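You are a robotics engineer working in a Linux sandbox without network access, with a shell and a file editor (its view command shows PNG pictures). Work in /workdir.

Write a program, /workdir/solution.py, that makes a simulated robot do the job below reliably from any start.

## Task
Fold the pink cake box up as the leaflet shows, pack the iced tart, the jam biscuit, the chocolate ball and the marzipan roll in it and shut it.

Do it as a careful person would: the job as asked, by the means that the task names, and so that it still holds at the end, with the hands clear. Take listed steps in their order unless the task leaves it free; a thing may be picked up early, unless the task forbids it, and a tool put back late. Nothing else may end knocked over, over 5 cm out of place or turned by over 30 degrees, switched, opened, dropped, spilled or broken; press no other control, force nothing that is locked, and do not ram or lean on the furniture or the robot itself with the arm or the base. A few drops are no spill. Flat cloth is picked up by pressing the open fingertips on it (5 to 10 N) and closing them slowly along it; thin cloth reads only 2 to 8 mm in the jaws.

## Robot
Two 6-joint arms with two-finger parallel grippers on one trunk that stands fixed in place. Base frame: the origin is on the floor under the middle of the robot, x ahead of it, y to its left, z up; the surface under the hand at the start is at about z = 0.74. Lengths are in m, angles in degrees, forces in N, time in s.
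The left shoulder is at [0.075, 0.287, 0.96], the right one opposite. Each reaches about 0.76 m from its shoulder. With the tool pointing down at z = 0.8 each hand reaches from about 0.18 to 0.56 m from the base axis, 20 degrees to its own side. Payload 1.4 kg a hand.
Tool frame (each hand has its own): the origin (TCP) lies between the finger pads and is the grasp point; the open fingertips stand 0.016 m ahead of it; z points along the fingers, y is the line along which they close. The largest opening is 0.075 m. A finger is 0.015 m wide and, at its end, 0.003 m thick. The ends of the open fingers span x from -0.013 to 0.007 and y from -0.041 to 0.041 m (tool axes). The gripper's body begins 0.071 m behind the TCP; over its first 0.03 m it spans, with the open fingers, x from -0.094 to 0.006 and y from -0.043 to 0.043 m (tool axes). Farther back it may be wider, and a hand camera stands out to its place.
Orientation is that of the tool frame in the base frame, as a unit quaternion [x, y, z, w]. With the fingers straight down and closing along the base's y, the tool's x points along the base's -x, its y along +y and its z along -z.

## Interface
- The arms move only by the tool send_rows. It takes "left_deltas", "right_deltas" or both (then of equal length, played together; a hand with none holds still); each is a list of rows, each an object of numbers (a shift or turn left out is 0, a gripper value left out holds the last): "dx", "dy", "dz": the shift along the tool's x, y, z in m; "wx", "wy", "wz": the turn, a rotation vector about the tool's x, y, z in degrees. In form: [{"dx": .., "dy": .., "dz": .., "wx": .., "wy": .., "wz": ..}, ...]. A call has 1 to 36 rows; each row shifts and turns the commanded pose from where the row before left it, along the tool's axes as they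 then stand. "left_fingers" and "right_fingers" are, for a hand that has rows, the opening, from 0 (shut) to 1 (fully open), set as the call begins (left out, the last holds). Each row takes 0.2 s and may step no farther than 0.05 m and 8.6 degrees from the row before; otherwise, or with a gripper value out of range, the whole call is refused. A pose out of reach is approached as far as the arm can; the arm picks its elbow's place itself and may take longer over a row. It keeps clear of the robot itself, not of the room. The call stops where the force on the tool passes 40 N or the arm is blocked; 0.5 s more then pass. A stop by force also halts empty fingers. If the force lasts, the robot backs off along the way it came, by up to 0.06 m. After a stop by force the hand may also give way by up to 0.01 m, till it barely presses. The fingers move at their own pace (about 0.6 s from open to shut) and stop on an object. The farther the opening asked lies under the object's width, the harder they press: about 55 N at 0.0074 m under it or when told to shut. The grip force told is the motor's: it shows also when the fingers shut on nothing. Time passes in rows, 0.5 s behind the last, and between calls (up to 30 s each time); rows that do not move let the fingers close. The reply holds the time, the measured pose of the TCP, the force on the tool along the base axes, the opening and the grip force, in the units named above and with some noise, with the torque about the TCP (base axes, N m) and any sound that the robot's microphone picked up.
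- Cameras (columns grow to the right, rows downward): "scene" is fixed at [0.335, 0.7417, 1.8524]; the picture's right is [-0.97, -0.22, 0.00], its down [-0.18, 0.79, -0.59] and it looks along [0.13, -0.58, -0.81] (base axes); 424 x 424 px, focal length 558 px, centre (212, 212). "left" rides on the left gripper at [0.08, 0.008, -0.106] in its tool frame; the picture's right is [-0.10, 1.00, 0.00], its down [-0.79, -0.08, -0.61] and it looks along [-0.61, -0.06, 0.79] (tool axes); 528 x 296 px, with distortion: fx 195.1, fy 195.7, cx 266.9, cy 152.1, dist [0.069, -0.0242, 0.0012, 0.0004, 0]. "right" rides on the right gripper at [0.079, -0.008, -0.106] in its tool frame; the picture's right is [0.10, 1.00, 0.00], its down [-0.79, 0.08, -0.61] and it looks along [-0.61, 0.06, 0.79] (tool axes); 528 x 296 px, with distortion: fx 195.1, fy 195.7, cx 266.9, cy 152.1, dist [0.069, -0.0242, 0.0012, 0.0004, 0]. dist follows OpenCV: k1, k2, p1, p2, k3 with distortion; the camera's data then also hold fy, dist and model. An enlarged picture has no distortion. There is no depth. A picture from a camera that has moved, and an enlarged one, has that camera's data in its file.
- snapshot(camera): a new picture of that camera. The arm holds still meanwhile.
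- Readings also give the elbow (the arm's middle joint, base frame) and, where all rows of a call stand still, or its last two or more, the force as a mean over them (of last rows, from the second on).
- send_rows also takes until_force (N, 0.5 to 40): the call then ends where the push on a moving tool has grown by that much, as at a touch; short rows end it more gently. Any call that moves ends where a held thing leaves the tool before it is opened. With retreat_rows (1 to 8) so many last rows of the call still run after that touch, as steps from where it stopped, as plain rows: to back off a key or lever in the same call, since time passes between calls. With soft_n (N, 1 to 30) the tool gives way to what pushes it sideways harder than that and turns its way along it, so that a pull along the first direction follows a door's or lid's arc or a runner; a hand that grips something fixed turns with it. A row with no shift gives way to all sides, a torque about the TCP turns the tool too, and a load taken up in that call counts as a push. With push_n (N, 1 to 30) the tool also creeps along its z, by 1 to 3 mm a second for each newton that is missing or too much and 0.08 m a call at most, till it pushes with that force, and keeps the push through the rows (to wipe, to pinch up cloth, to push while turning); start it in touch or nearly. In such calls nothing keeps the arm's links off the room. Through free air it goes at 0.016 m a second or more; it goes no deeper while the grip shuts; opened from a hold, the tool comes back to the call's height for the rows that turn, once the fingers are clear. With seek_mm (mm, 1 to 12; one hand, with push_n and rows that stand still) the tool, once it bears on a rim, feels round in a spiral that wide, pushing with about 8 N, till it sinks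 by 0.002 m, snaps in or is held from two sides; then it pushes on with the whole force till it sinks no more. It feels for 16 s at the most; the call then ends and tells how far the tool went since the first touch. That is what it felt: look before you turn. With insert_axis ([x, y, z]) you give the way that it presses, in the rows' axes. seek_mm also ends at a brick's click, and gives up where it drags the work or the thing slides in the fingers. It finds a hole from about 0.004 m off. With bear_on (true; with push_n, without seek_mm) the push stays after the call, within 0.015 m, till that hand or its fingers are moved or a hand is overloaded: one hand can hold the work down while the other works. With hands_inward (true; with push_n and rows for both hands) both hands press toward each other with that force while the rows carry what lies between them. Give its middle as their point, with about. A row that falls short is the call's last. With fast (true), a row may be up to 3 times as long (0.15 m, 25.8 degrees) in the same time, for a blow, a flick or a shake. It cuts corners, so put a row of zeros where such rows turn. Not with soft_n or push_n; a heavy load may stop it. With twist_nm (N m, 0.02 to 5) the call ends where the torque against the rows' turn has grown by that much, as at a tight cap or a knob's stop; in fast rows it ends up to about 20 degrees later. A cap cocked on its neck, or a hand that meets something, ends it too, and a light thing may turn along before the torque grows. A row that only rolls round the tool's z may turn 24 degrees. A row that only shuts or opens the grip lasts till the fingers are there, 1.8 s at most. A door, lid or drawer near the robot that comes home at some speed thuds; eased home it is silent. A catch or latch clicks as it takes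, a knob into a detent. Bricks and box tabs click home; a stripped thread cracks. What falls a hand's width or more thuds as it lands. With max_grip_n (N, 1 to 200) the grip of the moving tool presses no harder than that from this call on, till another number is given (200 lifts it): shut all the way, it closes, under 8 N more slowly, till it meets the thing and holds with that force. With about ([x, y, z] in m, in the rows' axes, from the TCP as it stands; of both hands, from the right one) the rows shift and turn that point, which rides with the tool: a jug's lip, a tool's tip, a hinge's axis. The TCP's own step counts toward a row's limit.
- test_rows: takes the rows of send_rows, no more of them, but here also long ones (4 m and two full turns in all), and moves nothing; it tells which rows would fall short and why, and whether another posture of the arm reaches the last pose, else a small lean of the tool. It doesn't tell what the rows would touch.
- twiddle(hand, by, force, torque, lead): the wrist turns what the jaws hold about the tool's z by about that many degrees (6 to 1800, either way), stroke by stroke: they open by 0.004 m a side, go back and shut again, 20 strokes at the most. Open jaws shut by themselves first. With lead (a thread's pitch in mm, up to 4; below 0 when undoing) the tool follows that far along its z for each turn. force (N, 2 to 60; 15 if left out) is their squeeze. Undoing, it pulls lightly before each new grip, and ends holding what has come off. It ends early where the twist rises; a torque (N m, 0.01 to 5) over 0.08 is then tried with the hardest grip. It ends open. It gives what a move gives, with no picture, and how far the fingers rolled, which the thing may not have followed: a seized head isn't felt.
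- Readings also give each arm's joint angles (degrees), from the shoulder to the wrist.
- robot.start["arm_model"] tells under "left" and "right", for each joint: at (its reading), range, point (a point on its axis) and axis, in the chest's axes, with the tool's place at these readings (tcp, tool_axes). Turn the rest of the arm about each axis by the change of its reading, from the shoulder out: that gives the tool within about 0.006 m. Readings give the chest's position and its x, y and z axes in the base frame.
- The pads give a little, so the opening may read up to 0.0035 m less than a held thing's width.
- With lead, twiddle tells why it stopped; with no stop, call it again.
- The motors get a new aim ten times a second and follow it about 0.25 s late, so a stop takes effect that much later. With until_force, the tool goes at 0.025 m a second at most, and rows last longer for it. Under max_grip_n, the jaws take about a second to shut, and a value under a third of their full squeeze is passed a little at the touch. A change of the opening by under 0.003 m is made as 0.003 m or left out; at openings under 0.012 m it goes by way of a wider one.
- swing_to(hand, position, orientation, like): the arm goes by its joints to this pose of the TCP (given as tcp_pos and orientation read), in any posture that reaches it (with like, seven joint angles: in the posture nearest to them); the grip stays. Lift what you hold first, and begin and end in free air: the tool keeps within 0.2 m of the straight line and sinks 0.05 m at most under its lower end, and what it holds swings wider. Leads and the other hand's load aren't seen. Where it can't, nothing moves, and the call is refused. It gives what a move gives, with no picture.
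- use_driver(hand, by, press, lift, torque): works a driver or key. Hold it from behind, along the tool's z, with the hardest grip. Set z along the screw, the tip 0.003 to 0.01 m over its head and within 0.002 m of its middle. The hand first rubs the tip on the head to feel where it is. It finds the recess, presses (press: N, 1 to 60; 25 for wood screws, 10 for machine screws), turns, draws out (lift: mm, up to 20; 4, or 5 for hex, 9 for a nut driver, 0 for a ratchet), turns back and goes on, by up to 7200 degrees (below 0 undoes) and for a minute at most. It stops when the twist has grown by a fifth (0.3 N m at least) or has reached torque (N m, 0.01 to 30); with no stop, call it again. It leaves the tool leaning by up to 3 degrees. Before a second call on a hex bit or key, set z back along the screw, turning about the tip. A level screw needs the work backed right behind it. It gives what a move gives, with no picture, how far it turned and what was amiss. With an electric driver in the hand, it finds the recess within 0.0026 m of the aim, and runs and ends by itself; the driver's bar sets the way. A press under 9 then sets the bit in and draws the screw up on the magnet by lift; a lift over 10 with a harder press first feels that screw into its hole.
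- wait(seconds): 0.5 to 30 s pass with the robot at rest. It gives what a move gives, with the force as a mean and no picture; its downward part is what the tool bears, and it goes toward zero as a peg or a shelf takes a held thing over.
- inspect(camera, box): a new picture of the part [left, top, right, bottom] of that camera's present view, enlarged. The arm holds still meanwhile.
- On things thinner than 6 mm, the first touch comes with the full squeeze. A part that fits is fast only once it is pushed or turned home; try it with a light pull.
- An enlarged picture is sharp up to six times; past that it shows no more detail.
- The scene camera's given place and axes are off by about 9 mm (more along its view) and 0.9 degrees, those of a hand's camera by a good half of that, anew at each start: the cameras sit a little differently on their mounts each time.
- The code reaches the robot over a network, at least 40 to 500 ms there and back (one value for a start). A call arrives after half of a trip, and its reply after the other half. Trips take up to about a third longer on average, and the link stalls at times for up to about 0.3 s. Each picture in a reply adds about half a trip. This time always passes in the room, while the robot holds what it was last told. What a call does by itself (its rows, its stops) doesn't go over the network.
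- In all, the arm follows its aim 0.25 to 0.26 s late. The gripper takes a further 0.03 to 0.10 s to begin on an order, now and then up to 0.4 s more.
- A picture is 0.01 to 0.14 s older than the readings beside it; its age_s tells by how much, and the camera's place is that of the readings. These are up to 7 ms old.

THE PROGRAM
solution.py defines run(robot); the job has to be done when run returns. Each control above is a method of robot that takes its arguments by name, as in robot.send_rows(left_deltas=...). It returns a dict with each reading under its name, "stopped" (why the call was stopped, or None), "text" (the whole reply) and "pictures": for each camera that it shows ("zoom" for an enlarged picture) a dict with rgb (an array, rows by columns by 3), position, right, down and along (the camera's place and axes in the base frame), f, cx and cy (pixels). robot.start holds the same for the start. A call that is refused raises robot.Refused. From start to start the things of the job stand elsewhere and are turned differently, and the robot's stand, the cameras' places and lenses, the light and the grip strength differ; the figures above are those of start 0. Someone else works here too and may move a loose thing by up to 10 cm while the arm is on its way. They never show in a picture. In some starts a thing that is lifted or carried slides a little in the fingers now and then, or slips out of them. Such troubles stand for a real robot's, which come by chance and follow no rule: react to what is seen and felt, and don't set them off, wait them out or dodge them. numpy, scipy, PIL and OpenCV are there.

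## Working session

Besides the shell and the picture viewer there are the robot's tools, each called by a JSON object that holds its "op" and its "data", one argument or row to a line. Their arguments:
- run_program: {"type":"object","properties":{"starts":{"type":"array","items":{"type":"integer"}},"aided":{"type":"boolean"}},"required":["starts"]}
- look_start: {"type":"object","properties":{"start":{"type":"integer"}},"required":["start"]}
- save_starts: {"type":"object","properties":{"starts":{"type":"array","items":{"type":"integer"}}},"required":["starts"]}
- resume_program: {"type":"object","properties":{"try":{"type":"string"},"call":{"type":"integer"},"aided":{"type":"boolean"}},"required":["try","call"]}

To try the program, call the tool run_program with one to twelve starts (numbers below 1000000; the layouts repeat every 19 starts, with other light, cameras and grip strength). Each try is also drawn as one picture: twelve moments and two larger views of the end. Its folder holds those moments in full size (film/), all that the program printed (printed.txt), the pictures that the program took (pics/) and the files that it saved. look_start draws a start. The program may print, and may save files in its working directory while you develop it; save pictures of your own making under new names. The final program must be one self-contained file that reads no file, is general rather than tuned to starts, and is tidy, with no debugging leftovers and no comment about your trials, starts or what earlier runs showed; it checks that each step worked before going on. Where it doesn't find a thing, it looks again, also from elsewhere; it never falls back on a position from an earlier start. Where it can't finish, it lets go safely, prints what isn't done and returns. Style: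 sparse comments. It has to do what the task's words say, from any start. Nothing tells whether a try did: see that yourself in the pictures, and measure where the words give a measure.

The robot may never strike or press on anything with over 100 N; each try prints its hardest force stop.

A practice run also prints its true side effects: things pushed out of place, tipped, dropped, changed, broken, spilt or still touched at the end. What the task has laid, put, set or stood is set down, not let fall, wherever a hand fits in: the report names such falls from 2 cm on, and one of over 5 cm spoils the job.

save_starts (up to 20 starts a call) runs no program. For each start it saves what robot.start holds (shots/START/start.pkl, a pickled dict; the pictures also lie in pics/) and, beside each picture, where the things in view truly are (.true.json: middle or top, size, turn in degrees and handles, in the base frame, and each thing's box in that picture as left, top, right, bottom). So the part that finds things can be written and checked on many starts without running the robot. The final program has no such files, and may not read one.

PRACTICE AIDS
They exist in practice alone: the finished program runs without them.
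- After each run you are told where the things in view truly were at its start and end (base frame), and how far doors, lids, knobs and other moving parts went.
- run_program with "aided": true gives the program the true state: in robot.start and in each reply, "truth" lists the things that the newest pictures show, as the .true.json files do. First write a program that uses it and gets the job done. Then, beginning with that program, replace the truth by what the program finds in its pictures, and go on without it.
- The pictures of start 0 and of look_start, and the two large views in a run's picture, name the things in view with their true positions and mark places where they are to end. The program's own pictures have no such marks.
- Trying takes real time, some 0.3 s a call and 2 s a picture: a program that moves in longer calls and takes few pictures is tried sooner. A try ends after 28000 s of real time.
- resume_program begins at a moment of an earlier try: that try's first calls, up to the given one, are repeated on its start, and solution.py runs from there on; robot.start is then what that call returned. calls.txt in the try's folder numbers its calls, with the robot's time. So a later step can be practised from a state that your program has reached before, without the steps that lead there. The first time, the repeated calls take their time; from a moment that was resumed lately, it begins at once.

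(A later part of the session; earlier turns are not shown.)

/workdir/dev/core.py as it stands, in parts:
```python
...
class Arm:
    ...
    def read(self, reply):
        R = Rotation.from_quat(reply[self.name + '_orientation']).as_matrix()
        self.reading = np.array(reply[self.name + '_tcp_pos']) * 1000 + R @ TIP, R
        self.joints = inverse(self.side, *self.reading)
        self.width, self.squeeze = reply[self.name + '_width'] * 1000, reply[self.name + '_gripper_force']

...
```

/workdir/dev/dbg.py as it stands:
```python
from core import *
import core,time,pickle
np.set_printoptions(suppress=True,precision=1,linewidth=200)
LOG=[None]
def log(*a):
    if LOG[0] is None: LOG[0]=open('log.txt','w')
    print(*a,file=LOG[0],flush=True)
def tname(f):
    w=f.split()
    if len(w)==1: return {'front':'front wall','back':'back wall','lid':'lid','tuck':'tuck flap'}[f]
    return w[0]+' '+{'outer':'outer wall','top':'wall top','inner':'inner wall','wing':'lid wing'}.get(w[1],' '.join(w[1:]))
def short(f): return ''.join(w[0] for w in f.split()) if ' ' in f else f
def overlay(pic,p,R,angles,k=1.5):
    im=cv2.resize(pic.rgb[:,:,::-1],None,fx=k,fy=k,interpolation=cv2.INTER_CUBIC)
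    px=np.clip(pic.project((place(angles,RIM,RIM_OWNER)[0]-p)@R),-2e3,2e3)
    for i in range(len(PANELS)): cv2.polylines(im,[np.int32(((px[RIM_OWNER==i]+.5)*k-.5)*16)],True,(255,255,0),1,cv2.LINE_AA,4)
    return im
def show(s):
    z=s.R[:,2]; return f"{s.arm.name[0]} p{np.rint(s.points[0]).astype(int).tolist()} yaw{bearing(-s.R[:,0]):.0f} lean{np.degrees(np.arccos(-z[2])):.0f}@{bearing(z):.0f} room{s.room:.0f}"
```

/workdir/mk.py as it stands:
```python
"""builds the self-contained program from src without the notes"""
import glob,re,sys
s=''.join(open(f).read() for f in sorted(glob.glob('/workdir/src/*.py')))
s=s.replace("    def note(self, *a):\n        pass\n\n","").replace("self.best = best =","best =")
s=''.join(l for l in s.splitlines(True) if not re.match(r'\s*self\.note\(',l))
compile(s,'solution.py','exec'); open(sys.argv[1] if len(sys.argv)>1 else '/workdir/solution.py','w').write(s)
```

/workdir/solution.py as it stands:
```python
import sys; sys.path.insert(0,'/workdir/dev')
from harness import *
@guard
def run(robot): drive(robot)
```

```bash
cd /workdir && cat src/a_geometry.py; sed -n 1,189p src/b_vision.py; sed -n 196,260p src/b_vision.py
```

```text
"""Folds the roll-end cake box, packs the four cakes and shuts it. Lengths are in mm, angles in degrees."""
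from collections import namedtuple
from itertools import product
from operator import attrgetter

import cv2
import numpy as np
from scipy.ndimage import gaussian_filter1d, map_coordinates
from scipy.spatial.distance import cdist
from scipy.spatial.transform import Rotation

X, Y, Z = np.eye(3)
O = np.zeros(3)
DOWN = np.diag([-1.0, 1.0, -1.0])
TABLE = 740.0


class Failure(Exception):
    pass


def vec(*values):
    return np.array(values, float)


def unit(v):
    return np.asarray(v, float) / np.linalg.norm(v)


def turn(rotvec):
    return cv2.Rodrigues(np.radians(np.asarray(rotvec, float)))[0]


def rot(axis, angle):
    return turn(unit(axis) * angle)


def rotvec(R):
    return np.degrees(Rotation.from_matrix(R).as_rotvec())


def heading(angle):
    return rot(Z, angle) @ X


def bearing(v):
    return np.degrees(np.arctan2(v[1], v[0]))


def wrap(angle, period=360):
    return (angle + period / 2) % period - period / 2


# ---------------------------------------------------------------- arm kinematics; a pose is (fingertips, tool axes)

TIP = vec(0, 0, 16)
JOINT_RANGE = np.array([[-148, 173], [-88, 118], [32, 175], [-88, 88], [2, 178], [-118, 118]], float)
JOINT_STIFFNESS = vec(80, 80, 80, 10, 10, 10) * 1000
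JOINT_DRAG = vec(0.1, 0.35, 0.28, 0.17, 0.17, 0.17)
UPPER_ARM, FOREARM, ELBOW_BEND, REACH = 264.0, 252.3, np.radians(13.77), 507.0


def shoulder(side):
    return vec(60, 300 * side, 960)


def inverse(side, tip, R, reach=np.inf):
    wrist = tip - 43.8 * R[:, 0] - 182.4 * R[:, 2] - shoulder(side)
    out = heading(bearing(wrist))
    z = R[:, 2]
    pitch = np.arctan2(z @ out, z[2]) % (2 * np.pi)
    r, h = wrist @ out - 20 - 74 * np.sin(pitch), wrist[2] - 74 * np.cos(pitch)
    r = min(r, np.sqrt(reach ** 2 - h * h))
    c = (r * r + h * h - UPPER_ARM ** 2 - FOREARM ** 2) / (2 * UPPER_ARM * FOREARM)
    elbow = np.arccos(np.clip(c, -1, 1))
    q2 = np.arctan2(r, h) - np.arctan2(FOREARM * np.sin(elbow), UPPER_ARM + FOREARM * np.cos(elbow))
    q3 = elbow + ELBOW_BEND
    x = out * np.cos(pitch) - Z * np.sin(pitch)
    roll = np.arctan2(np.cross(x, R[:, 0]) @ z, x @ R[:, 0])
    lean = np.arcsin(np.clip(z @ np.cross(Z, out), -1, 1))
    return np.degrees([-side * np.arctan2(out[1], out[0]), q2, q3, pitch - q2 - q3,
                       np.pi / 2 + side * lean, -side * roll])


def links(side, joints):
    """The pose, and a point on each joint's axis and that axis."""
    q = np.radians(joints)
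    out = heading(-side * joints[0])
    across = vec(-out[1], out[0], 0)
    link = lambda a: out * np.sin(a) + Z * np.cos(a)
    pitch = q[1] + q[2] + q[3]
    p2 = shoulder(side) + 20 * out
    p3 = p2 + UPPER_ARM * link(q[1])
    p4 = p3 + FOREARM * link(q[1] + q[2] - ELBOW_BEND)
    p5 = p4 + 74 * link(pitch)
    lean = side * (q[4] - np.pi / 2)
    x0, z = link(pitch + np.pi / 2), link(pitch) * np.cos(lean) + across * np.sin(lean)
    x = rot(z, -side * joints[5]) @ x0
    points = np.array([shoulder(side), p2, p3, p4, p5, p5])
    axes = np.array([-side * Z, across, across, across, -side * x0, -side * z])
    return p5 + 43.8 * x + 182.4 * z, np.c_[x, np.cross(z, x), z], points, axes


def forward(side, joints):
    return links(side, joints)[:2]


def jacobian(side, joints):
    tip, _, points, axes = links(side, joints)
    return np.c_[np.cross(axes, tip - points), axes].T


def within_reach(side, tip, R):
    """The pose, drawn in toward the shoulder and turned as far as the joints' ranges call for."""
    return forward(side, np.clip(inverse(side, tip, R, 504), JOINT_RANGE[:, 0] + 2, JOINT_RANGE[:, 1] - 2))


def joint_margin(joints):
    return min(np.min(joints - JOINT_RANGE[:, 0]), np.min(JOINT_RANGE[:, 1] - joints))


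HAND_BALLS = np.array([[-50, 0, -155], [-80, 54, -84], [-80, -54, -84], [85, 0, -134], [15, 0, -120],
                       [-12, 55, -55], [-12, -55, -55], [0, 30, -10], [0, -30, -10]], float)
BALL_RADII = vec(50, 20, 20, 36, 22, 28, 24, 22, 14, 14, 14, 8, 12, 12, 8, 8)


def arm_balls(side, joints):
    """The centres of balls that cover the arm from the elbow on."""
    tip, R, (_, _, elbow, wrist, hub, _), axes = links(side, joints)
    motor = 75 * side * axes[4]
    return np.r_[np.linspace(elbow, wrist, 4), [(wrist + hub) / 2 + motor, hub + motor, hub], tip + HAND_BALLS @ R.T]


def hand_hulls(opening):
    """The corners of the two fingers and of the gripper's body, in the tool's axes from the fingertips."""
    finger = np.array([[4, 0, 0], [-4, 3, 0], *product((7, -70), (0, 27), (-86,))]) + opening / 2 * Y
    return finger, finger * [1, -1, 1], np.array(list(product((7, -94), (-50, 50), (-86, -110))))


def hand_distance(points, opening):
    """How far points, given in the tool's axes from the fingertips, are from the fingers, gripper and camera."""
    x, y, height = points[:, 0], np.abs(points[:, 1]), -points[:, 2]
    fingers = np.max([x - 7, 0.6 * (-x - 7 - 1.4 * height), opening / 2 - y, y - opening / 2 - 2.5 - 0.3 * height,
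                      -height, height - 63], 0)
    body = np.max([x - 7, -x - 94, y - 40 - 0.27 * opening, 63 - height], 0)
    return np.min([fingers, body, np.linalg.norm(points - [80, 0, -130], axis=1) - 30], 0)


# ---------------------------------------------------------------- the box; x points to the lid, y to the left

CARD = 1.5
HALF_DEPTH, HALF_WIDTH, HEIGHT = 58.5, 90.8, 52.0
EAR = [(60, 88.5), (60, 138.5), (64.5, 142.5), (93, 142.5), (106.5, 118), (109, 88.5)]
WING = [(112.5, 82.4), (114.5, 91), (120, 100), (133, 112), (146, 120), (158, 125.5), (202.5, 125.5), (217.5, 82.4)]


def mirrored(half):
    return half + [(x, -y) for x, y in half[::-1]]


def scaled(outline, sx, sy):
    return [(x * sx, y * sy) for x, y in outline]


# Each panel: its parent, a point on its crease, the crease's axis and its outline on the flat blank.
PANELS = {
    'floor': (None, O, X, mirrored([(-58.5, 90.8), (58.5, 90.8)])),
    'front': ('floor', -58.5 * X, Y, mirrored([(-100.2, 3), (-103, 7.4), (-110.5, 10.5), (-110.5, 88.5), (-58.5, 88.5)])),
    'back': ('floor', 58.5 * X, -Y, mirrored([(58.5, 88.5), (110.7, 88.5)])),
    'lid': ('back', 110.7 * X, -Y, mirrored([(110.7, 82.4), (223.5, 82.4)])),
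    'tuck': ('lid', 223.5 * X, -Y, mirrored([(223.5, 78), (247, 78), (256, 76), (263, 71), (267.5, 64), (269.5, 55)])),
}
for _name, _s in (('left', 1), ('right', -1)):
    for _part, _parent, _y, _outline in (
            ('outer', 'floor', 90.8, [(-58.5, 90.8), (-58.5, 142.8), (58.5, 142.8), (58.5, 90.8)]),
            ('top', _name + ' outer', 142.8, [(-55.5, 142.8), (-55.5, 147.6), (55.5, 147.6), (55.5, 142.8)]),
            ('inner', _name + ' top', 147.6, [(-55.5, 147.6), (-52.7, 197.2), (52.7, 197.2), (55.5, 147.6)]),
            ('front ear', 'front', 88.5, scaled(EAR, -1, 1)),
            ('back ear', 'back', 88.5, EAR),
            ('wing', 'lid', 82.4, WING)):
        PANELS[f'{_name} {_part}'] = (_parent, _y * _s * Y, _s * X, scaled(_outline, 1, _s))
FLAPS = list(PANELS)[1:]


def panel_frames(angles):
    """Where each panel's flat coordinates lie in the box's frame, for the angles of FLAPS."""
    frames = {'floor': (CARD / 2 * Z, np.eye(3))}
    for name, angle in zip(FLAPS, angles):
        parent, point, axis, _ = PANELS[name]
        (o, R), Q = frames[parent], turn(axis * angle)
        frames[name] = (o + R @ (point - Q @ point), R @ Q)
    return frames


def rim_points(step):
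    points, tangents, owners = [], [], []
    for i, (_, _, _, outline) in enumerate(PANELS.values()):
        corners = np.c_[outline, np.zeros(len(outline))]
        for a, b in zip(corners, np.roll(corners, -1, 0)):
            n = int(np.ceil(np.linalg.norm(b - a) / step))
            points += [a + (b - a) * k / n for k in range(n)]
            tangents += [(b - a) / n] * n
            owners += [i] * n
    return np.array(points), np.array(tangents), np.array(owners)


def face_points(step):
    grid = np.mgrid[-110:270:step, -192:197:step].reshape(2, -1).T.astype(float)
    inside = [(x, y, 0, i) for i, panel in enumerate(PANELS.values()) for x, y in grid
              if cv2.pointPolygonTest(np.float32(panel[3]), (x, y), True) > 1]
    return np.array(inside)[:, :3], np.array(inside)[:, 3].astype(int)


RIM, RIM_STEP, RIM_OWNER = rim_points(5)
FACE, FACE_OWNER = face_points(16)


def place(angles, points, owners):
    origins, axes = map(np.array, zip(*panel_frames(angles).values()))
    return origins[owners] + np.einsum('nij,nj->ni', axes[owners], points), axes[owners]


# ---------------------------------------------------------------- pictures

class Picture:
    def __init__(self, data):
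        self.rgb = np.asarray(data['rgb'])
        self.position = np.array(data['position']) * 1000
        self.axes = Rotation.from_matrix(np.c_[data['right'], data['down'], data['along']]).as_matrix()
        self.focal = vec(data['f'], data.get('fy', data['f']))
        self.centre = vec(data['cx'], data['cy']) - 0.5
        self.distortion = np.array(data.get('dist', [0] * 5), float)
        self.smooth = cv2.GaussianBlur(self.rgb.astype(np.float32), (0, 0), 0.7)
        logs = np.log(self.smooth + 8)
        self.pinkness = 0.6 * logs[..., 0] + logs[..., 2] - 1.6 * logs[..., 1]
        self.brightness = self.smooth.max(2)
        self.dark = self.brightness < 0.45 * np.percentile(self.brightness, 75)
        reddish = (logs[..., 0] > logs[..., 1] + 0.15) & (self.brightness > 45)
        candidates = self.pinkness[reddish & (self.pinkness > 0.12) & (self.brightness > 90)]
        self.pinkness -= np.median(candidates) if len(candidates) > 500 else 0.25
        self.pink = cv2.morphologyEx(np.uint8(reddish & (self.pinkness > -0.11)), cv2.MORPH_OPEN, np.ones((3, 3))) > 0
        self.hidden = np.zeros(self.pink.shape, np.uint8)
        self.hide([], 0)

    def project(self, points):
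        """Pixels of points given in the camera's axes."""
        xy = points[..., :2] / np.maximum(points[..., 2:], 2)
        r2 = np.minimum(np.sum(xy * xy, -1, keepdims=True), 3)
        k1, k2, p1, p2, _ = self.distortion
        xy = xy * (1 + k1 * r2 + k2 * r2 * r2 + 2 * (xy @ [p2, p1])[..., None] * (r2 < 3)) + r2 * [p2, p1]
        return self.centre + self.focal * xy

    def hide(self, hulls, margin):
        """Marks where parts of the robot, given by points in the camera's axes, may cover things."""
        for hull in hulls:
            if hull[:, 2].max() > 20:
                outline = cv2.convexHull(np.int32(np.clip(self.project(hull), -1e4, 1e4)))
                cv2.fillConvexPoly(self.hidden, outline, 1)
                cv2.polylines(self.hidden, [outline], True, 1, 2 * margin)
        self.pink &= ~(self.dark & (self.hidden > 0))
        self.evidence = np.where(self.pink, 1, np.where(self.dark, 0, -1)).astype(np.int8)

    def rays(self, pixels):
        K = np.array([[self.focal[0], 0, self.centre[0]], [0, self.focal[1], self.centre[1]], [0, 0, 1]])
        xy = cv2.undistortPoints(np.asarray(pixels, float).reshape(-1, 1, 2), K, self.distortion).reshape(-1, 2)
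        return np.c_[xy, np.ones(len(xy))]

    def holds(self, pixels, border=0):
        return np.all((pixels >= border) & (pixels <= np.array(self.rgb.shape[1::-1]) - 1 - border), -1)

    def lookup(self, image, pixels):
        """The image's value at each pixel, 0 outside of it."""
        inside = self.holds(pixels)
        u, v = np.moveaxis(np.rint(pixels * inside[..., None]).astype(int), -1, 0)
        return image[v, u] * inside

    def silhouette(self, position, axes, angles):
        pixels = self.project((place(angles, RIM, RIM_OWNER)[0] - position) @ axes)
        pixels = np.int32(np.clip(pixels, -2e4, 2e4) * 8)
        mask = np.zeros(self.rgb.shape[:2], np.uint8)
        for i in range(len(PANELS)):
            cv2.fillPoly(mask, [pixels[RIM_OWNER == i]], 1, shift=3)
        return mask

    def agreement(self, position, axes, angles):
        return int(np.sum(self.evidence * self.silhouette(position, axes, angles)))

    def match_outline(self, position, axes, angles, span):
        """The rim points on the box's silhouette, with the pixel and normal of the pink edge nearest to each."""
        points, frames = place(angles, RIM + RIM_STEP / 2, RIM_OWNER)
        facing = np.sign(np.sum(frames[:, :, 2] * (position - points), 1))[:, None]
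        points = points + facing * frames[:, :, 2] * CARD / 2
        pixels = self.project((points - position) @ axes)
        ahead = points + 0.2 * np.einsum('nij,nj->ni', frames, RIM_STEP)
        normals = (self.project((ahead - position) @ axes) - pixels)[:, ::-1] * [-1, 1]
        normals /= np.linalg.norm(normals, axis=1, keepdims=True) + 1e-9
        mask = self.silhouette(position, axes, angles).astype(int)
        side = self.lookup(mask, pixels - 3.5 * normals) - self.lookup(mask, pixels + 3.5 * normals)
        use = np.flatnonzero((side != 0) & self.holds(pixels, 5) & ((points - position) @ axes[:, 2] > 40))
        pixels, normals = pixels[use], normals[use] * side[use, None]
        offsets = np.arange(-span - 3, span + 3.1, 0.5)
        where = np.moveaxis(pixels[:, None] + offsets[:, None] * normals[:, None], -1, 0)[::-1]
        pinkness = map_coordinates(self.pinkness, where, order=1, mode='nearest')
        brightness = map_coordinates(self.brightness, where, order=1, mode='nearest')
        slope = -2 * gaussian_filter1d(pinkness, 2, order=1, axis=1)
        hidden = map_coordinates(self.hidden, where, order=0, mode='nearest') > 0
        lit = np.roll(brightness, -6, 1) > 0.6 * np.roll(brightness, 6, 1)
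        beyond = self.lookup(self.pink, np.moveaxis(where[::-1], 0, -1) + 7 * normals[:, None])
        usable = (lit | ~hidden) & (np.roll(pinkness, 6, 1) > -0.13) & (beyond == 0)
        usable[:, :6] = usable[:, -6:] = False
        best = np.argmax(slope * usable * np.exp(-0.35 * (offsets / span) ** 2), 1).clip(1, len(offsets) - 2)
        rows = np.arange(len(use))
        a, b, c = (slope[rows, best + k] for k in (-1, 0, 1))
        shift = offsets[best] + np.clip(0.25 * (a - c) / np.minimum(a - 2 * b + c, -1e-9), -0.5, 0.5)
        found = (b > 0.035) & usable[rows, best]
        local = (RIM + RIM_STEP / 2 + facing * Z * CARD / 2)[use][found]
        return local, RIM_OWNER[use][found], (pixels + shift[:, None] * normals)[found], normals[found]

    def fingertips(self, expected):
        """The pixels where the flanks of the two open fingers meet, or None against a busy background."""
        grey = cv2.GaussianBlur(self.rgb.astype(np.float32).max(2), (0, 0), 0.5)
        tips = []
        for u0, v0 in np.rint(expected).astype(int):
            patch = grey[v0 - 22:v0 + 45, u0 - 35:u0 + 36]
            finger, ground = np.percentile(patch[-12:], 10), np.median(patch[:15])
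            labels = cv2.connectedComponents(np.uint8(patch < finger + 0.45 * (ground - finger)))[1]
            if not labels[-1].any():
                return None
            blob = labels == np.bincount(labels[-1][labels[-1] > 0]).argmax()
            top = np.flatnonzero(blob.any(1))[0]
            if not 2 <= top <= 42:
                return None
            rows, flanks = np.arange(top + 4, top + 20), []
            for row in rows:
                columns = np.flatnonzero(blob[row])
                if columns[0] < 5 or columns[-1] > 65:
                    return None
                for column, way in ((columns[0], -1), (columns[-1], 1)):
                    profile = patch[row, column + way * np.arange(-2, 5)]
                    low, high = min(profile[:3].min(), patch[row, columns].min() + 15), profile[-2:].mean()
                    below = np.flatnonzero(profile[:-1] < (low + high) / 2)
                    if len(below) == 0 or high - low < 25:
                        return None
                    k = below[-1]
                    part = ((low + high) / 2 - profile[k]) / max(profile[k + 1] - profile[k], 1e-3)
                    flanks.append(column + way * (k - 2 + part))
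            flanks = np.reshape(flanks, (-1, 2))
            slopes, starts = np.polyfit(rows, flanks, 1)
            if np.std(rows[:, None] * slopes + starts - flanks, 0).max() > 0.5:
                return None
            row = (7 - (starts[1] - starts[0])) / (slopes[1] - slopes[0])
            tips.append((u0 - 35 + np.mean(slopes * row + starts), v0 - 22 + row))
        return np.array(tips)


def fit_box(picture, position, axes, angles, covariance, spans):
    """Corrects the camera's pose in the box's frame and the flaps' angles, whose joint covariance is given.
    Returns the correction, its covariance and how many rim points agree with it."""
    prior = np.linalg.inv(covariance)
    change, information, inliers = np.zeros(len(prior)), prior, 0
    for span in spans:
        p, R, a = position + change[:3], turn(change[3:6]) @ axes, angles + change[6:]
        local, owners, pixels, normals = picture.match_outline(p, R, a, span)
        if len(local) < 12:
            return change, np.linalg.inv(information), 0

        def misfit(d):
            points = place(angles + d[6:], local, owners)[0] - position - d[:3]
            return np.sum((picture.project(points @ turn(d[3:6]) @ axes) - pixels) * normals, 1)

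        error = misfit(change)
        J = np.array([(misfit(change + 0.01 * e) - error) / 0.01 for e in np.eye(len(prior))]).T
        error, origin = error - J @ change, change
        for k in range(10):
            weights = 0.4 / (1 + ((error + J @ change) / max(0.8, span / 3 * 0.75 ** k)) ** 2)
            information = J.T @ (J * weights[:, None]) + prior
            change = -np.linalg.solve(information, J.T @ (weights * error))
        inliers = int(np.sum(np.abs(misfit(change)) < 1.3))
        if span <= 6 and np.abs(J @ (change - origin)).max() < 0.5:
            break
    return change, np.linalg.inv(information), inliers


def search_box(views, angles, centre, reach, yaws):
    """The box poses (x, y, yaw) around centre that best cover the pink in views of (picture, position, axes)."""
    points = place(angles, FACE, FACE_OWNER)[0]
    shifts = np.mgrid[-reach:reach + 1:12, -reach:reach + 1:12, 0:1].reshape(3, -1).T + vec(*centre[:2], TABLE)
    best = []
    for yaw in yaws:
        score = 0
        for picture, position, axes in views:
            worth = cv2.GaussianBlur(np.where(picture.evidence < 0, -2, picture.evidence).astype(np.float32), (0, 0), 3)
            seen = np.float32((shifts - position) @ axes)[:, None] + np.float32(points @ rot(Z, yaw).T @ axes)
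            area = (np.linalg.norm(position - shifts.mean(0)) / np.maximum(seen[..., 2], 80)) ** 2
            score = score + np.sum(picture.lookup(worth, picture.project(seen)) * area, 1)
        best.append((score.max(), *shifts[score.argmax(), :2], yaw))
    best = np.array(best)
    peaks = (best[:, 0] >= np.roll(best[:, 0], 1)) & (best[:, 0] >= np.roll(best[:, 0], -1))
    return best[peaks][np.argsort(-best[peaks, 0])][:3, 1:]


# ---------------------------------------------------------------- the cakes

# Colours as yellowness, redness, lightness and speckle against the tray's.
PAPER, ICING, PASTRY, DOUGH, JAM, SPRINKLED, DIPPED, MARZIPAN = np.array([
    [0.08, 0.05, -0.25, 0], [-0.12, -0.04, 0.08, 0], [0.35, 0.2, -0.1, 0], [0.31, 0.1, -0.08, 0],
    [0.05, 0.55, -0.18, 0], [0, 0.05, -0.42, 0.45], [0, 0.07, -0.4, 0], [0.4, -0.28, -0.17, 0]])
TRAY, FLOOR = TABLE + 4, TABLE + CARD
GROUNDS = {TRAY: np.zeros(4), TABLE: vec(0.22, 0.15, -0.06, 0), FLOOR: vec(-0.05, 0.4, -0.2, 0)}
# A cake's shape is a pile of (colour, rings as radius and place along its axis); the roll lies on its side.
Cake = namedtuple('Cake', 'width height spot shape')
RING = np.array([heading(angle) for angle in range(0, 360, 15)])
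Find = namedtuple('Find', 'score foot axis')


def draw_cake(cake, foot, axis, eye, pixel):
    """How a cake looks from eye, cast on the level 15 above its foot, and the mask of it and its surroundings."""
    half, centre = int(64 / pixel), foot + 15 * Z
    mask = np.zeros((2 * half + 1, 2 * half + 1), np.uint8)
    image = np.float32(mask[..., None] + GROUNDS[foot[2]])
    base, R = foot, np.eye(3)
    if axis is not None:
        base, R = foot + cake.height / 2 * Z, rot(Z, axis + 180 * (heading(axis) @ (eye - foot) < 0)) @ rot(Y, 90)
    for colour, *rings in cake.shape:
        points = base + np.vstack([radius * RING + along * Z for radius, along in rings]) @ R.T - eye
        cast = eye + points * (centre[2] - eye[2]) / points[:, 2:] - centre
        outline = cv2.convexHull(np.int32(16 * (half + cast[:, 1::-1] / pixel)))
        cv2.fillConvexPoly(image, outline, colour.tolist(), shift=4)
        cv2.fillConvexPoly(mask, outline, 1, shift=4)
    blur = np.hypot(np.linalg.norm(eye - foot) / 170, 1.5) / pixel
    return cv2.GaussianBlur(image, (0, 0), blur), cv2.distanceTransform(1 - mask, cv2.DIST_L2, 3) < 8 / pixel


def match_cake(colours, picture, eye, axes, cake, foot, turns, reach, pixel):
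    """The best place for a cake within a square around foot."""
    n = int(reach / pixel) + int(64 / pixel)
    grid = np.mgrid[-n:n + 1, -n:n + 1, 0:1][..., 0].transpose(1, 2, 0) * pixel + foot + 15 * Z
    pixels = np.float32(picture.project((grid - eye) @ axes))
    seen = np.float32(picture.lookup(1 - picture.hidden, pixels))
    if seen.mean() < 0.1:
        return Find(0, foot, None)
    patch = cv2.GaussianBlur(cv2.remap(colours, pixels, None, cv2.INTER_LINEAR), (0, 0), 1.5 / pixel) * seen[..., None]
    power, finds = np.sum(patch ** 2, 2), []
    slide = lambda image, kernel: cv2.matchTemplate(image, np.float32(kernel), cv2.TM_CCORR)
    for axis in turns:
        drawing, mask = draw_cake(cake, foot, axis, eye, pixel)
        drawing = (drawing - drawing[mask].mean(0)) * mask[..., None]
        count = np.maximum(slide(seen, mask), 1)
        means = [slide(patch[..., k], mask) / count for k in range(4)]
        common = slide(patch, drawing) - sum(means[k] * slide(seen, drawing[..., k]) for k in range(4))
        spread, energy = slide(power, mask) - count * sum(mean ** 2 for mean in means), np.sum(drawing ** 2)
        scores = common / np.sqrt(energy * np.maximum(spread, 0.25 * energy))
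        best = np.unravel_index(scores.argmax(), scores.shape)
        finds.append(Find(scores[best], foot + np.r_[np.array(best) - int(reach / pixel), 0] * pixel, axis))
    return max(finds, key=attrgetter('score'))


def find_cake(picture, eye, axes, name, around, reach):
    """Searches a picture for a cake that stands within reach of a place, and on its level."""
    cake, lying = CAKES[name], name == 'marzipan roll'
    plain = logs = np.log(picture.smooth + 8)
    size = max(2, int(700 / np.linalg.norm(around - eye)))
    if name == 'chocolate ball':
        plain = cv2.morphologyEx(logs, cv2.MORPH_OPEN, cv2.getStructuringElement(cv2.MORPH_ELLIPSE, (2 * size + 1,) * 2))
    speckle = cv2.GaussianBlur(np.minimum(4 * (logs - plain).mean(2), 1), (0, 0), size / 2)
    colours = np.float32(np.dstack([plain @ np.array([[0.5, 0.5, -1], [1, -1, 0], [0.16, 0.16, 0.08]]).T, speckle]))
    match = lambda *arguments: match_cake(colours, picture, eye, axes, cake, *arguments)
    count = int(np.ceil(reach / 60))
    tiles = (np.arange(count) * 2 + 1 - count) * reach / count
    finds = [match(around + [dx, dy, 0], range(0, 180, 20) if lying else [None], reach / count, 3) for dx, dy in product(tiles, tiles)]
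    finds = sorted(finds, key=attrgetter('score'))[-3:]
    for span, step, pixel in ((8, 5, 1.5), (3, 1.5, 0.7)):
        finds = [match(foot, axis + step * np.arange(-2, 3) if lying else [None], span, pixel) for score, foot, axis in finds if score > 0]
    return max(finds, key=attrgetter('score'), default=Find(0, around, None))
```

```bash
cd /workdir && cat > lint.py <<'E'
import ast,sys,re
src=open(sys.argv[1]).read(); T=ast.parse(src)
loads=[n.id for n in ast.walk(T) if isinstance(n,ast.Name) and isinstance(n.ctx,ast.Load)]
attrs=[n.attr for n in ast.walk(T) if isinstance(n,ast.Attribute) and isinstance(n.ctx,ast.Load)]
for n in ast.walk(T):
    if isinstance(n,(ast.FunctionDef,ast.ClassDef)) and n.name not in loads+attrs and not n.name.startswith('__'): print('unused def',n.name,n.lineno)
    if isinstance(n,(ast.Import,ast.ImportFrom)):
        for a in n.names:
            if (a.asname or a.name) not in loads: print('unused import',a.name)
    if isinstance(n,ast.Attribute) and isinstance(n.ctx,ast.Store) and n.attr not in attrs: print('unused attr',n.attr,n.lineno)
    if isinstance(n,ast.FunctionDef):
        L={m.id for m in ast.walk(n) if isinstance(m,ast.Name) and isinstance(m.ctx,ast.Load)}
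        for m in ast.walk(n):
            if isinstance(m,ast.Name) and isinstance(m.ctx,ast.Store) and m.id not in L and m.id!='_': print('unused local',n.name,m.id,m.lineno)
        for a in n.args.args:
            if a.arg not in L and a.arg!='self': print('unused arg',n.name,a.arg)
for n in T.body:
    if isinstance(n,ast.Assign):
        for m in ast.walk(n):
            if isinstance(m,ast.Name) and isinstance(m.ctx,ast.Store) and m.id not in loads: print('unused global',m.id)
# defaults that are never overridden
calls={}
for n in ast.walk(T):
    if isinstance(n,ast.Call):
        f=n.func.attr if isinstance(n.func,ast.Attribute) else getattr(n.func,'id',None)
        calls.setdefault(f,[]).append(n)
for n in ast.walk(T):
    if isinstance(n,ast.FunctionDef) and n.args.defaults and n.name in calls:
        A=[a.arg for a in n.args.args if a.arg!='self']
        for k,a in enumerate(A):
            if k>=len(A)-len(n.args.defaults):
                if not any(len(c.args)>k or any(isinstance(x,ast.Starred) for x in c.args) or any(kw.arg in(a,None) for kw in c.keywords) for c in calls[n.name]): print('default only',n.name,a)
L=[len(l) for l in src.splitlines()]
print(len(L),'lines; >120:',sum(x>120 for x in L),'>130:',sum(x>130 for x in L),'max',max(L))
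E
python3 mk.py /tmp/built.py && python3 lint.py /tmp/built.py; awk 'length>125{print NR": "$0}' /tmp/built.py | cut -c1-60 | wc -l
```

```text
unused def rays 263
default only pinch squeeze
default only pinch tilt
default only scoop opening
default only sweep_ear push
default only lift_edge push
default only hold_ear lean
default only fold_right_wing top
default only crease_left_wing top
default only crease_tuck top
1889 lines; >120: 30 >130: 13 max 147
21
```

```bash
cd /workdir && awk 'length>120{print NR": "$0}' /tmp/built.py; grep -n "\.push(\|\.doubt(\|\.rays(\|\.strain(" /tmp/built.py; grep -n "rays\|\.doubt(" dev/dbg.py dev/harness.py | head; cat dev/ed.py
```

```text
168:     'front': ('floor', -58.5 * X, Y, mirrored([(-100.2, 3), (-103, 7.4), (-110.5, 10.5), (-110.5, 88.5), (-58.5, 88.5)])),
413:     'iced tart': Cake(54, 25, (26, -35), [(PAPER, (20, 0), (26.5, 15)), (PASTRY, (25.5, 15), (24.5, 21)), (ICING, (21.5, 22), (17, 25))]),
414:     'jam biscuit': Cake(48, 24, (-22, 30), [(PAPER, (18, 0), (23.5, 11)), (DOUGH, (22.5, 11), (21.5, 17), (15, 23)), (JAM, (9.5, 24))]),
416:     'marzipan roll': Cake(26, 25, (-25, -35), [(DIPPED, (13, -33), (13, -20)), (MARZIPAN, (12.5, -20), (12.5, 20)), (DIPPED, (13, 20), (13, 33))]),
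470:         plain = cv2.morphologyEx(logs, cv2.MORPH_OPEN, cv2.getStructuringElement(cv2.MORPH_ELLIPSE, (2 * size + 1,) * 2))
476:     finds = [match(around + [dx, dy, 0], range(0, 180, 20) if lying else [None], reach / count, 3) for dx, dy in product(tiles, tiles)]
479:         finds = [match(foot, axis + step * np.arange(-2, 3) if lying else [None], span, pixel) for score, foot, axis in finds if score > 0]
510:         self.drag = np.clip(self.drag + (joints - inverse(self.side, *self.command, REACH)) / 2, -JOINT_DRAG, JOINT_DRAG)
518:         """Learns the joints' sag while the hand bears on nothing, or after a stop where the robot's own command lies."""
673:         if reason != 'out of reach' and any(np.linalg.norm(path[0][0] - arm.reading[0]) > 12 for arm, path in holders.items()):
723:                 hulls += [centre + 1.3 * radius * np.r_[np.eye(3), -np.eye(3)] for centre, radius in zip(balls, BALL_RADII[:12])]
783:         return Fit(inliers + np.sum(picture.evidence * mask, dtype=int) / 25 - surprise / 2, inliers, spill, bare, surprise,
789:         for i, doubt in zip([0, 1, 2] + [ANGLES.start + FLAPS.index(flap) for flap in flaps], [shift, shift, yaw] + [10] * len(flaps)):
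797:         return [self.refit(arm, picture, pose, 20, 8) for pose in search_box(views, self.state[ANGLES], self.state[BOX], reach, yaws)]
841: # ---------------------------------------------------------------- moves; poses are in the box's frame unless named otherwise
909:         """Searches the table for the box from above, from several places if need be; the flaps named may stand anyhow."""
916:                        key=lambda fit: fit.score + scene.agreement(*box_view(fit.state, scene.position, scene.axes), fit.state[ANGLES]) / 25)
924:                 self.move(arm, self.aim_world(arm, *self.pose(arm)), opening=min(75, arm.width + 22), max_grip_n=200, pause=3)
1020:         middle = lambda height: self.on(flap, edge, {flap: 0.85 * self.angle(flap)}) * [1, 1, 0] - 33 * outward + height * Z
1099:         self.move(arm, *[self.aim(arm, *pose(a), push * min(a / 90, 1) * inward(a)) for a in np.linspace(start + 10, top, 14)], step=10)
1158:         self.move(arm, *[self.aim(arm, *at(b, lid(b)), (5 + (b > 75)) * rot(Y, -b) @ Z) for b in np.linspace(0, 144, 16)], step=8)
1272:         self.move(arm, aim(193, 18, 3.5 * inward + Z), aim(177, 37, 2.5 * inward + Z, 6), aim(150, 50, 2 * inward + Z, 12), step=5)
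1352:         """Squeezes the inner wall's tabs over their slots and drags them down with a light grip; returns where the wall is."""
1368:         for effort in ((20, 7, 13), (26, 12, 20), (26, 12, 20), (20, 7, 13), (26, 14, 23), (26, 12, 20), (14, 7, 13), (26, 12, 20)):
1433:         for level, centre, span, doubt in ((TRAY, around, reach, 0), (TABLE, around, reach, 0.08), (FLOOR, self.state, 90, 0.08)):
1460:         things = np.vstack([card[card[:, 2] > TABLE + 4]] + [cake_outline(*item) for item in self.cakes.items() if item[0] != name])
1483:             free = [goal for goal in self.places + [vec(*np.mean(self.places, 0)[:2], TRAY)] if cdist([goal], taken).min() > 60]
1755:         """Comes down on the tuck with one finger while the other passes behind the lid; the tuck's spring is the grip."""
1858:     (Closer.fold_right_side, 'the right ears and side wall', ('right outer', 'right top', 'right inner', 'right front ear', 'right back ear')),
1859:     (Closer.fold_left_side, 'the left side wall', ('left outer', 'left top', 'left inner', 'left front ear', 'left back ear')),
519:        self.sag = self.sag + self.strain()
634:        torques = JOINT_STIFFNESS * np.radians(arm.strain())
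def sub(p,a,b,n=1):
    s=open(p).read(); assert s.count(a)>=1,(p,a); assert n==0 or s.count(a)==n,(p,a,s.count(a)); open(p,'w').write(s.replace(a,b))
def cut(p,a,b,new):
    s=open(p).read(); i=s.index(a); j=s.index(b,i) if b else len(s); open(p,'w').write(s[:i]+new+s[j:])
A,V,R,H,F,P,G,J=['/workdir/src/'+n+'.py' for n in 'a_geometry b_vision c_rig d_hands e_fold f_pack g_shut h_job'.split()]
```

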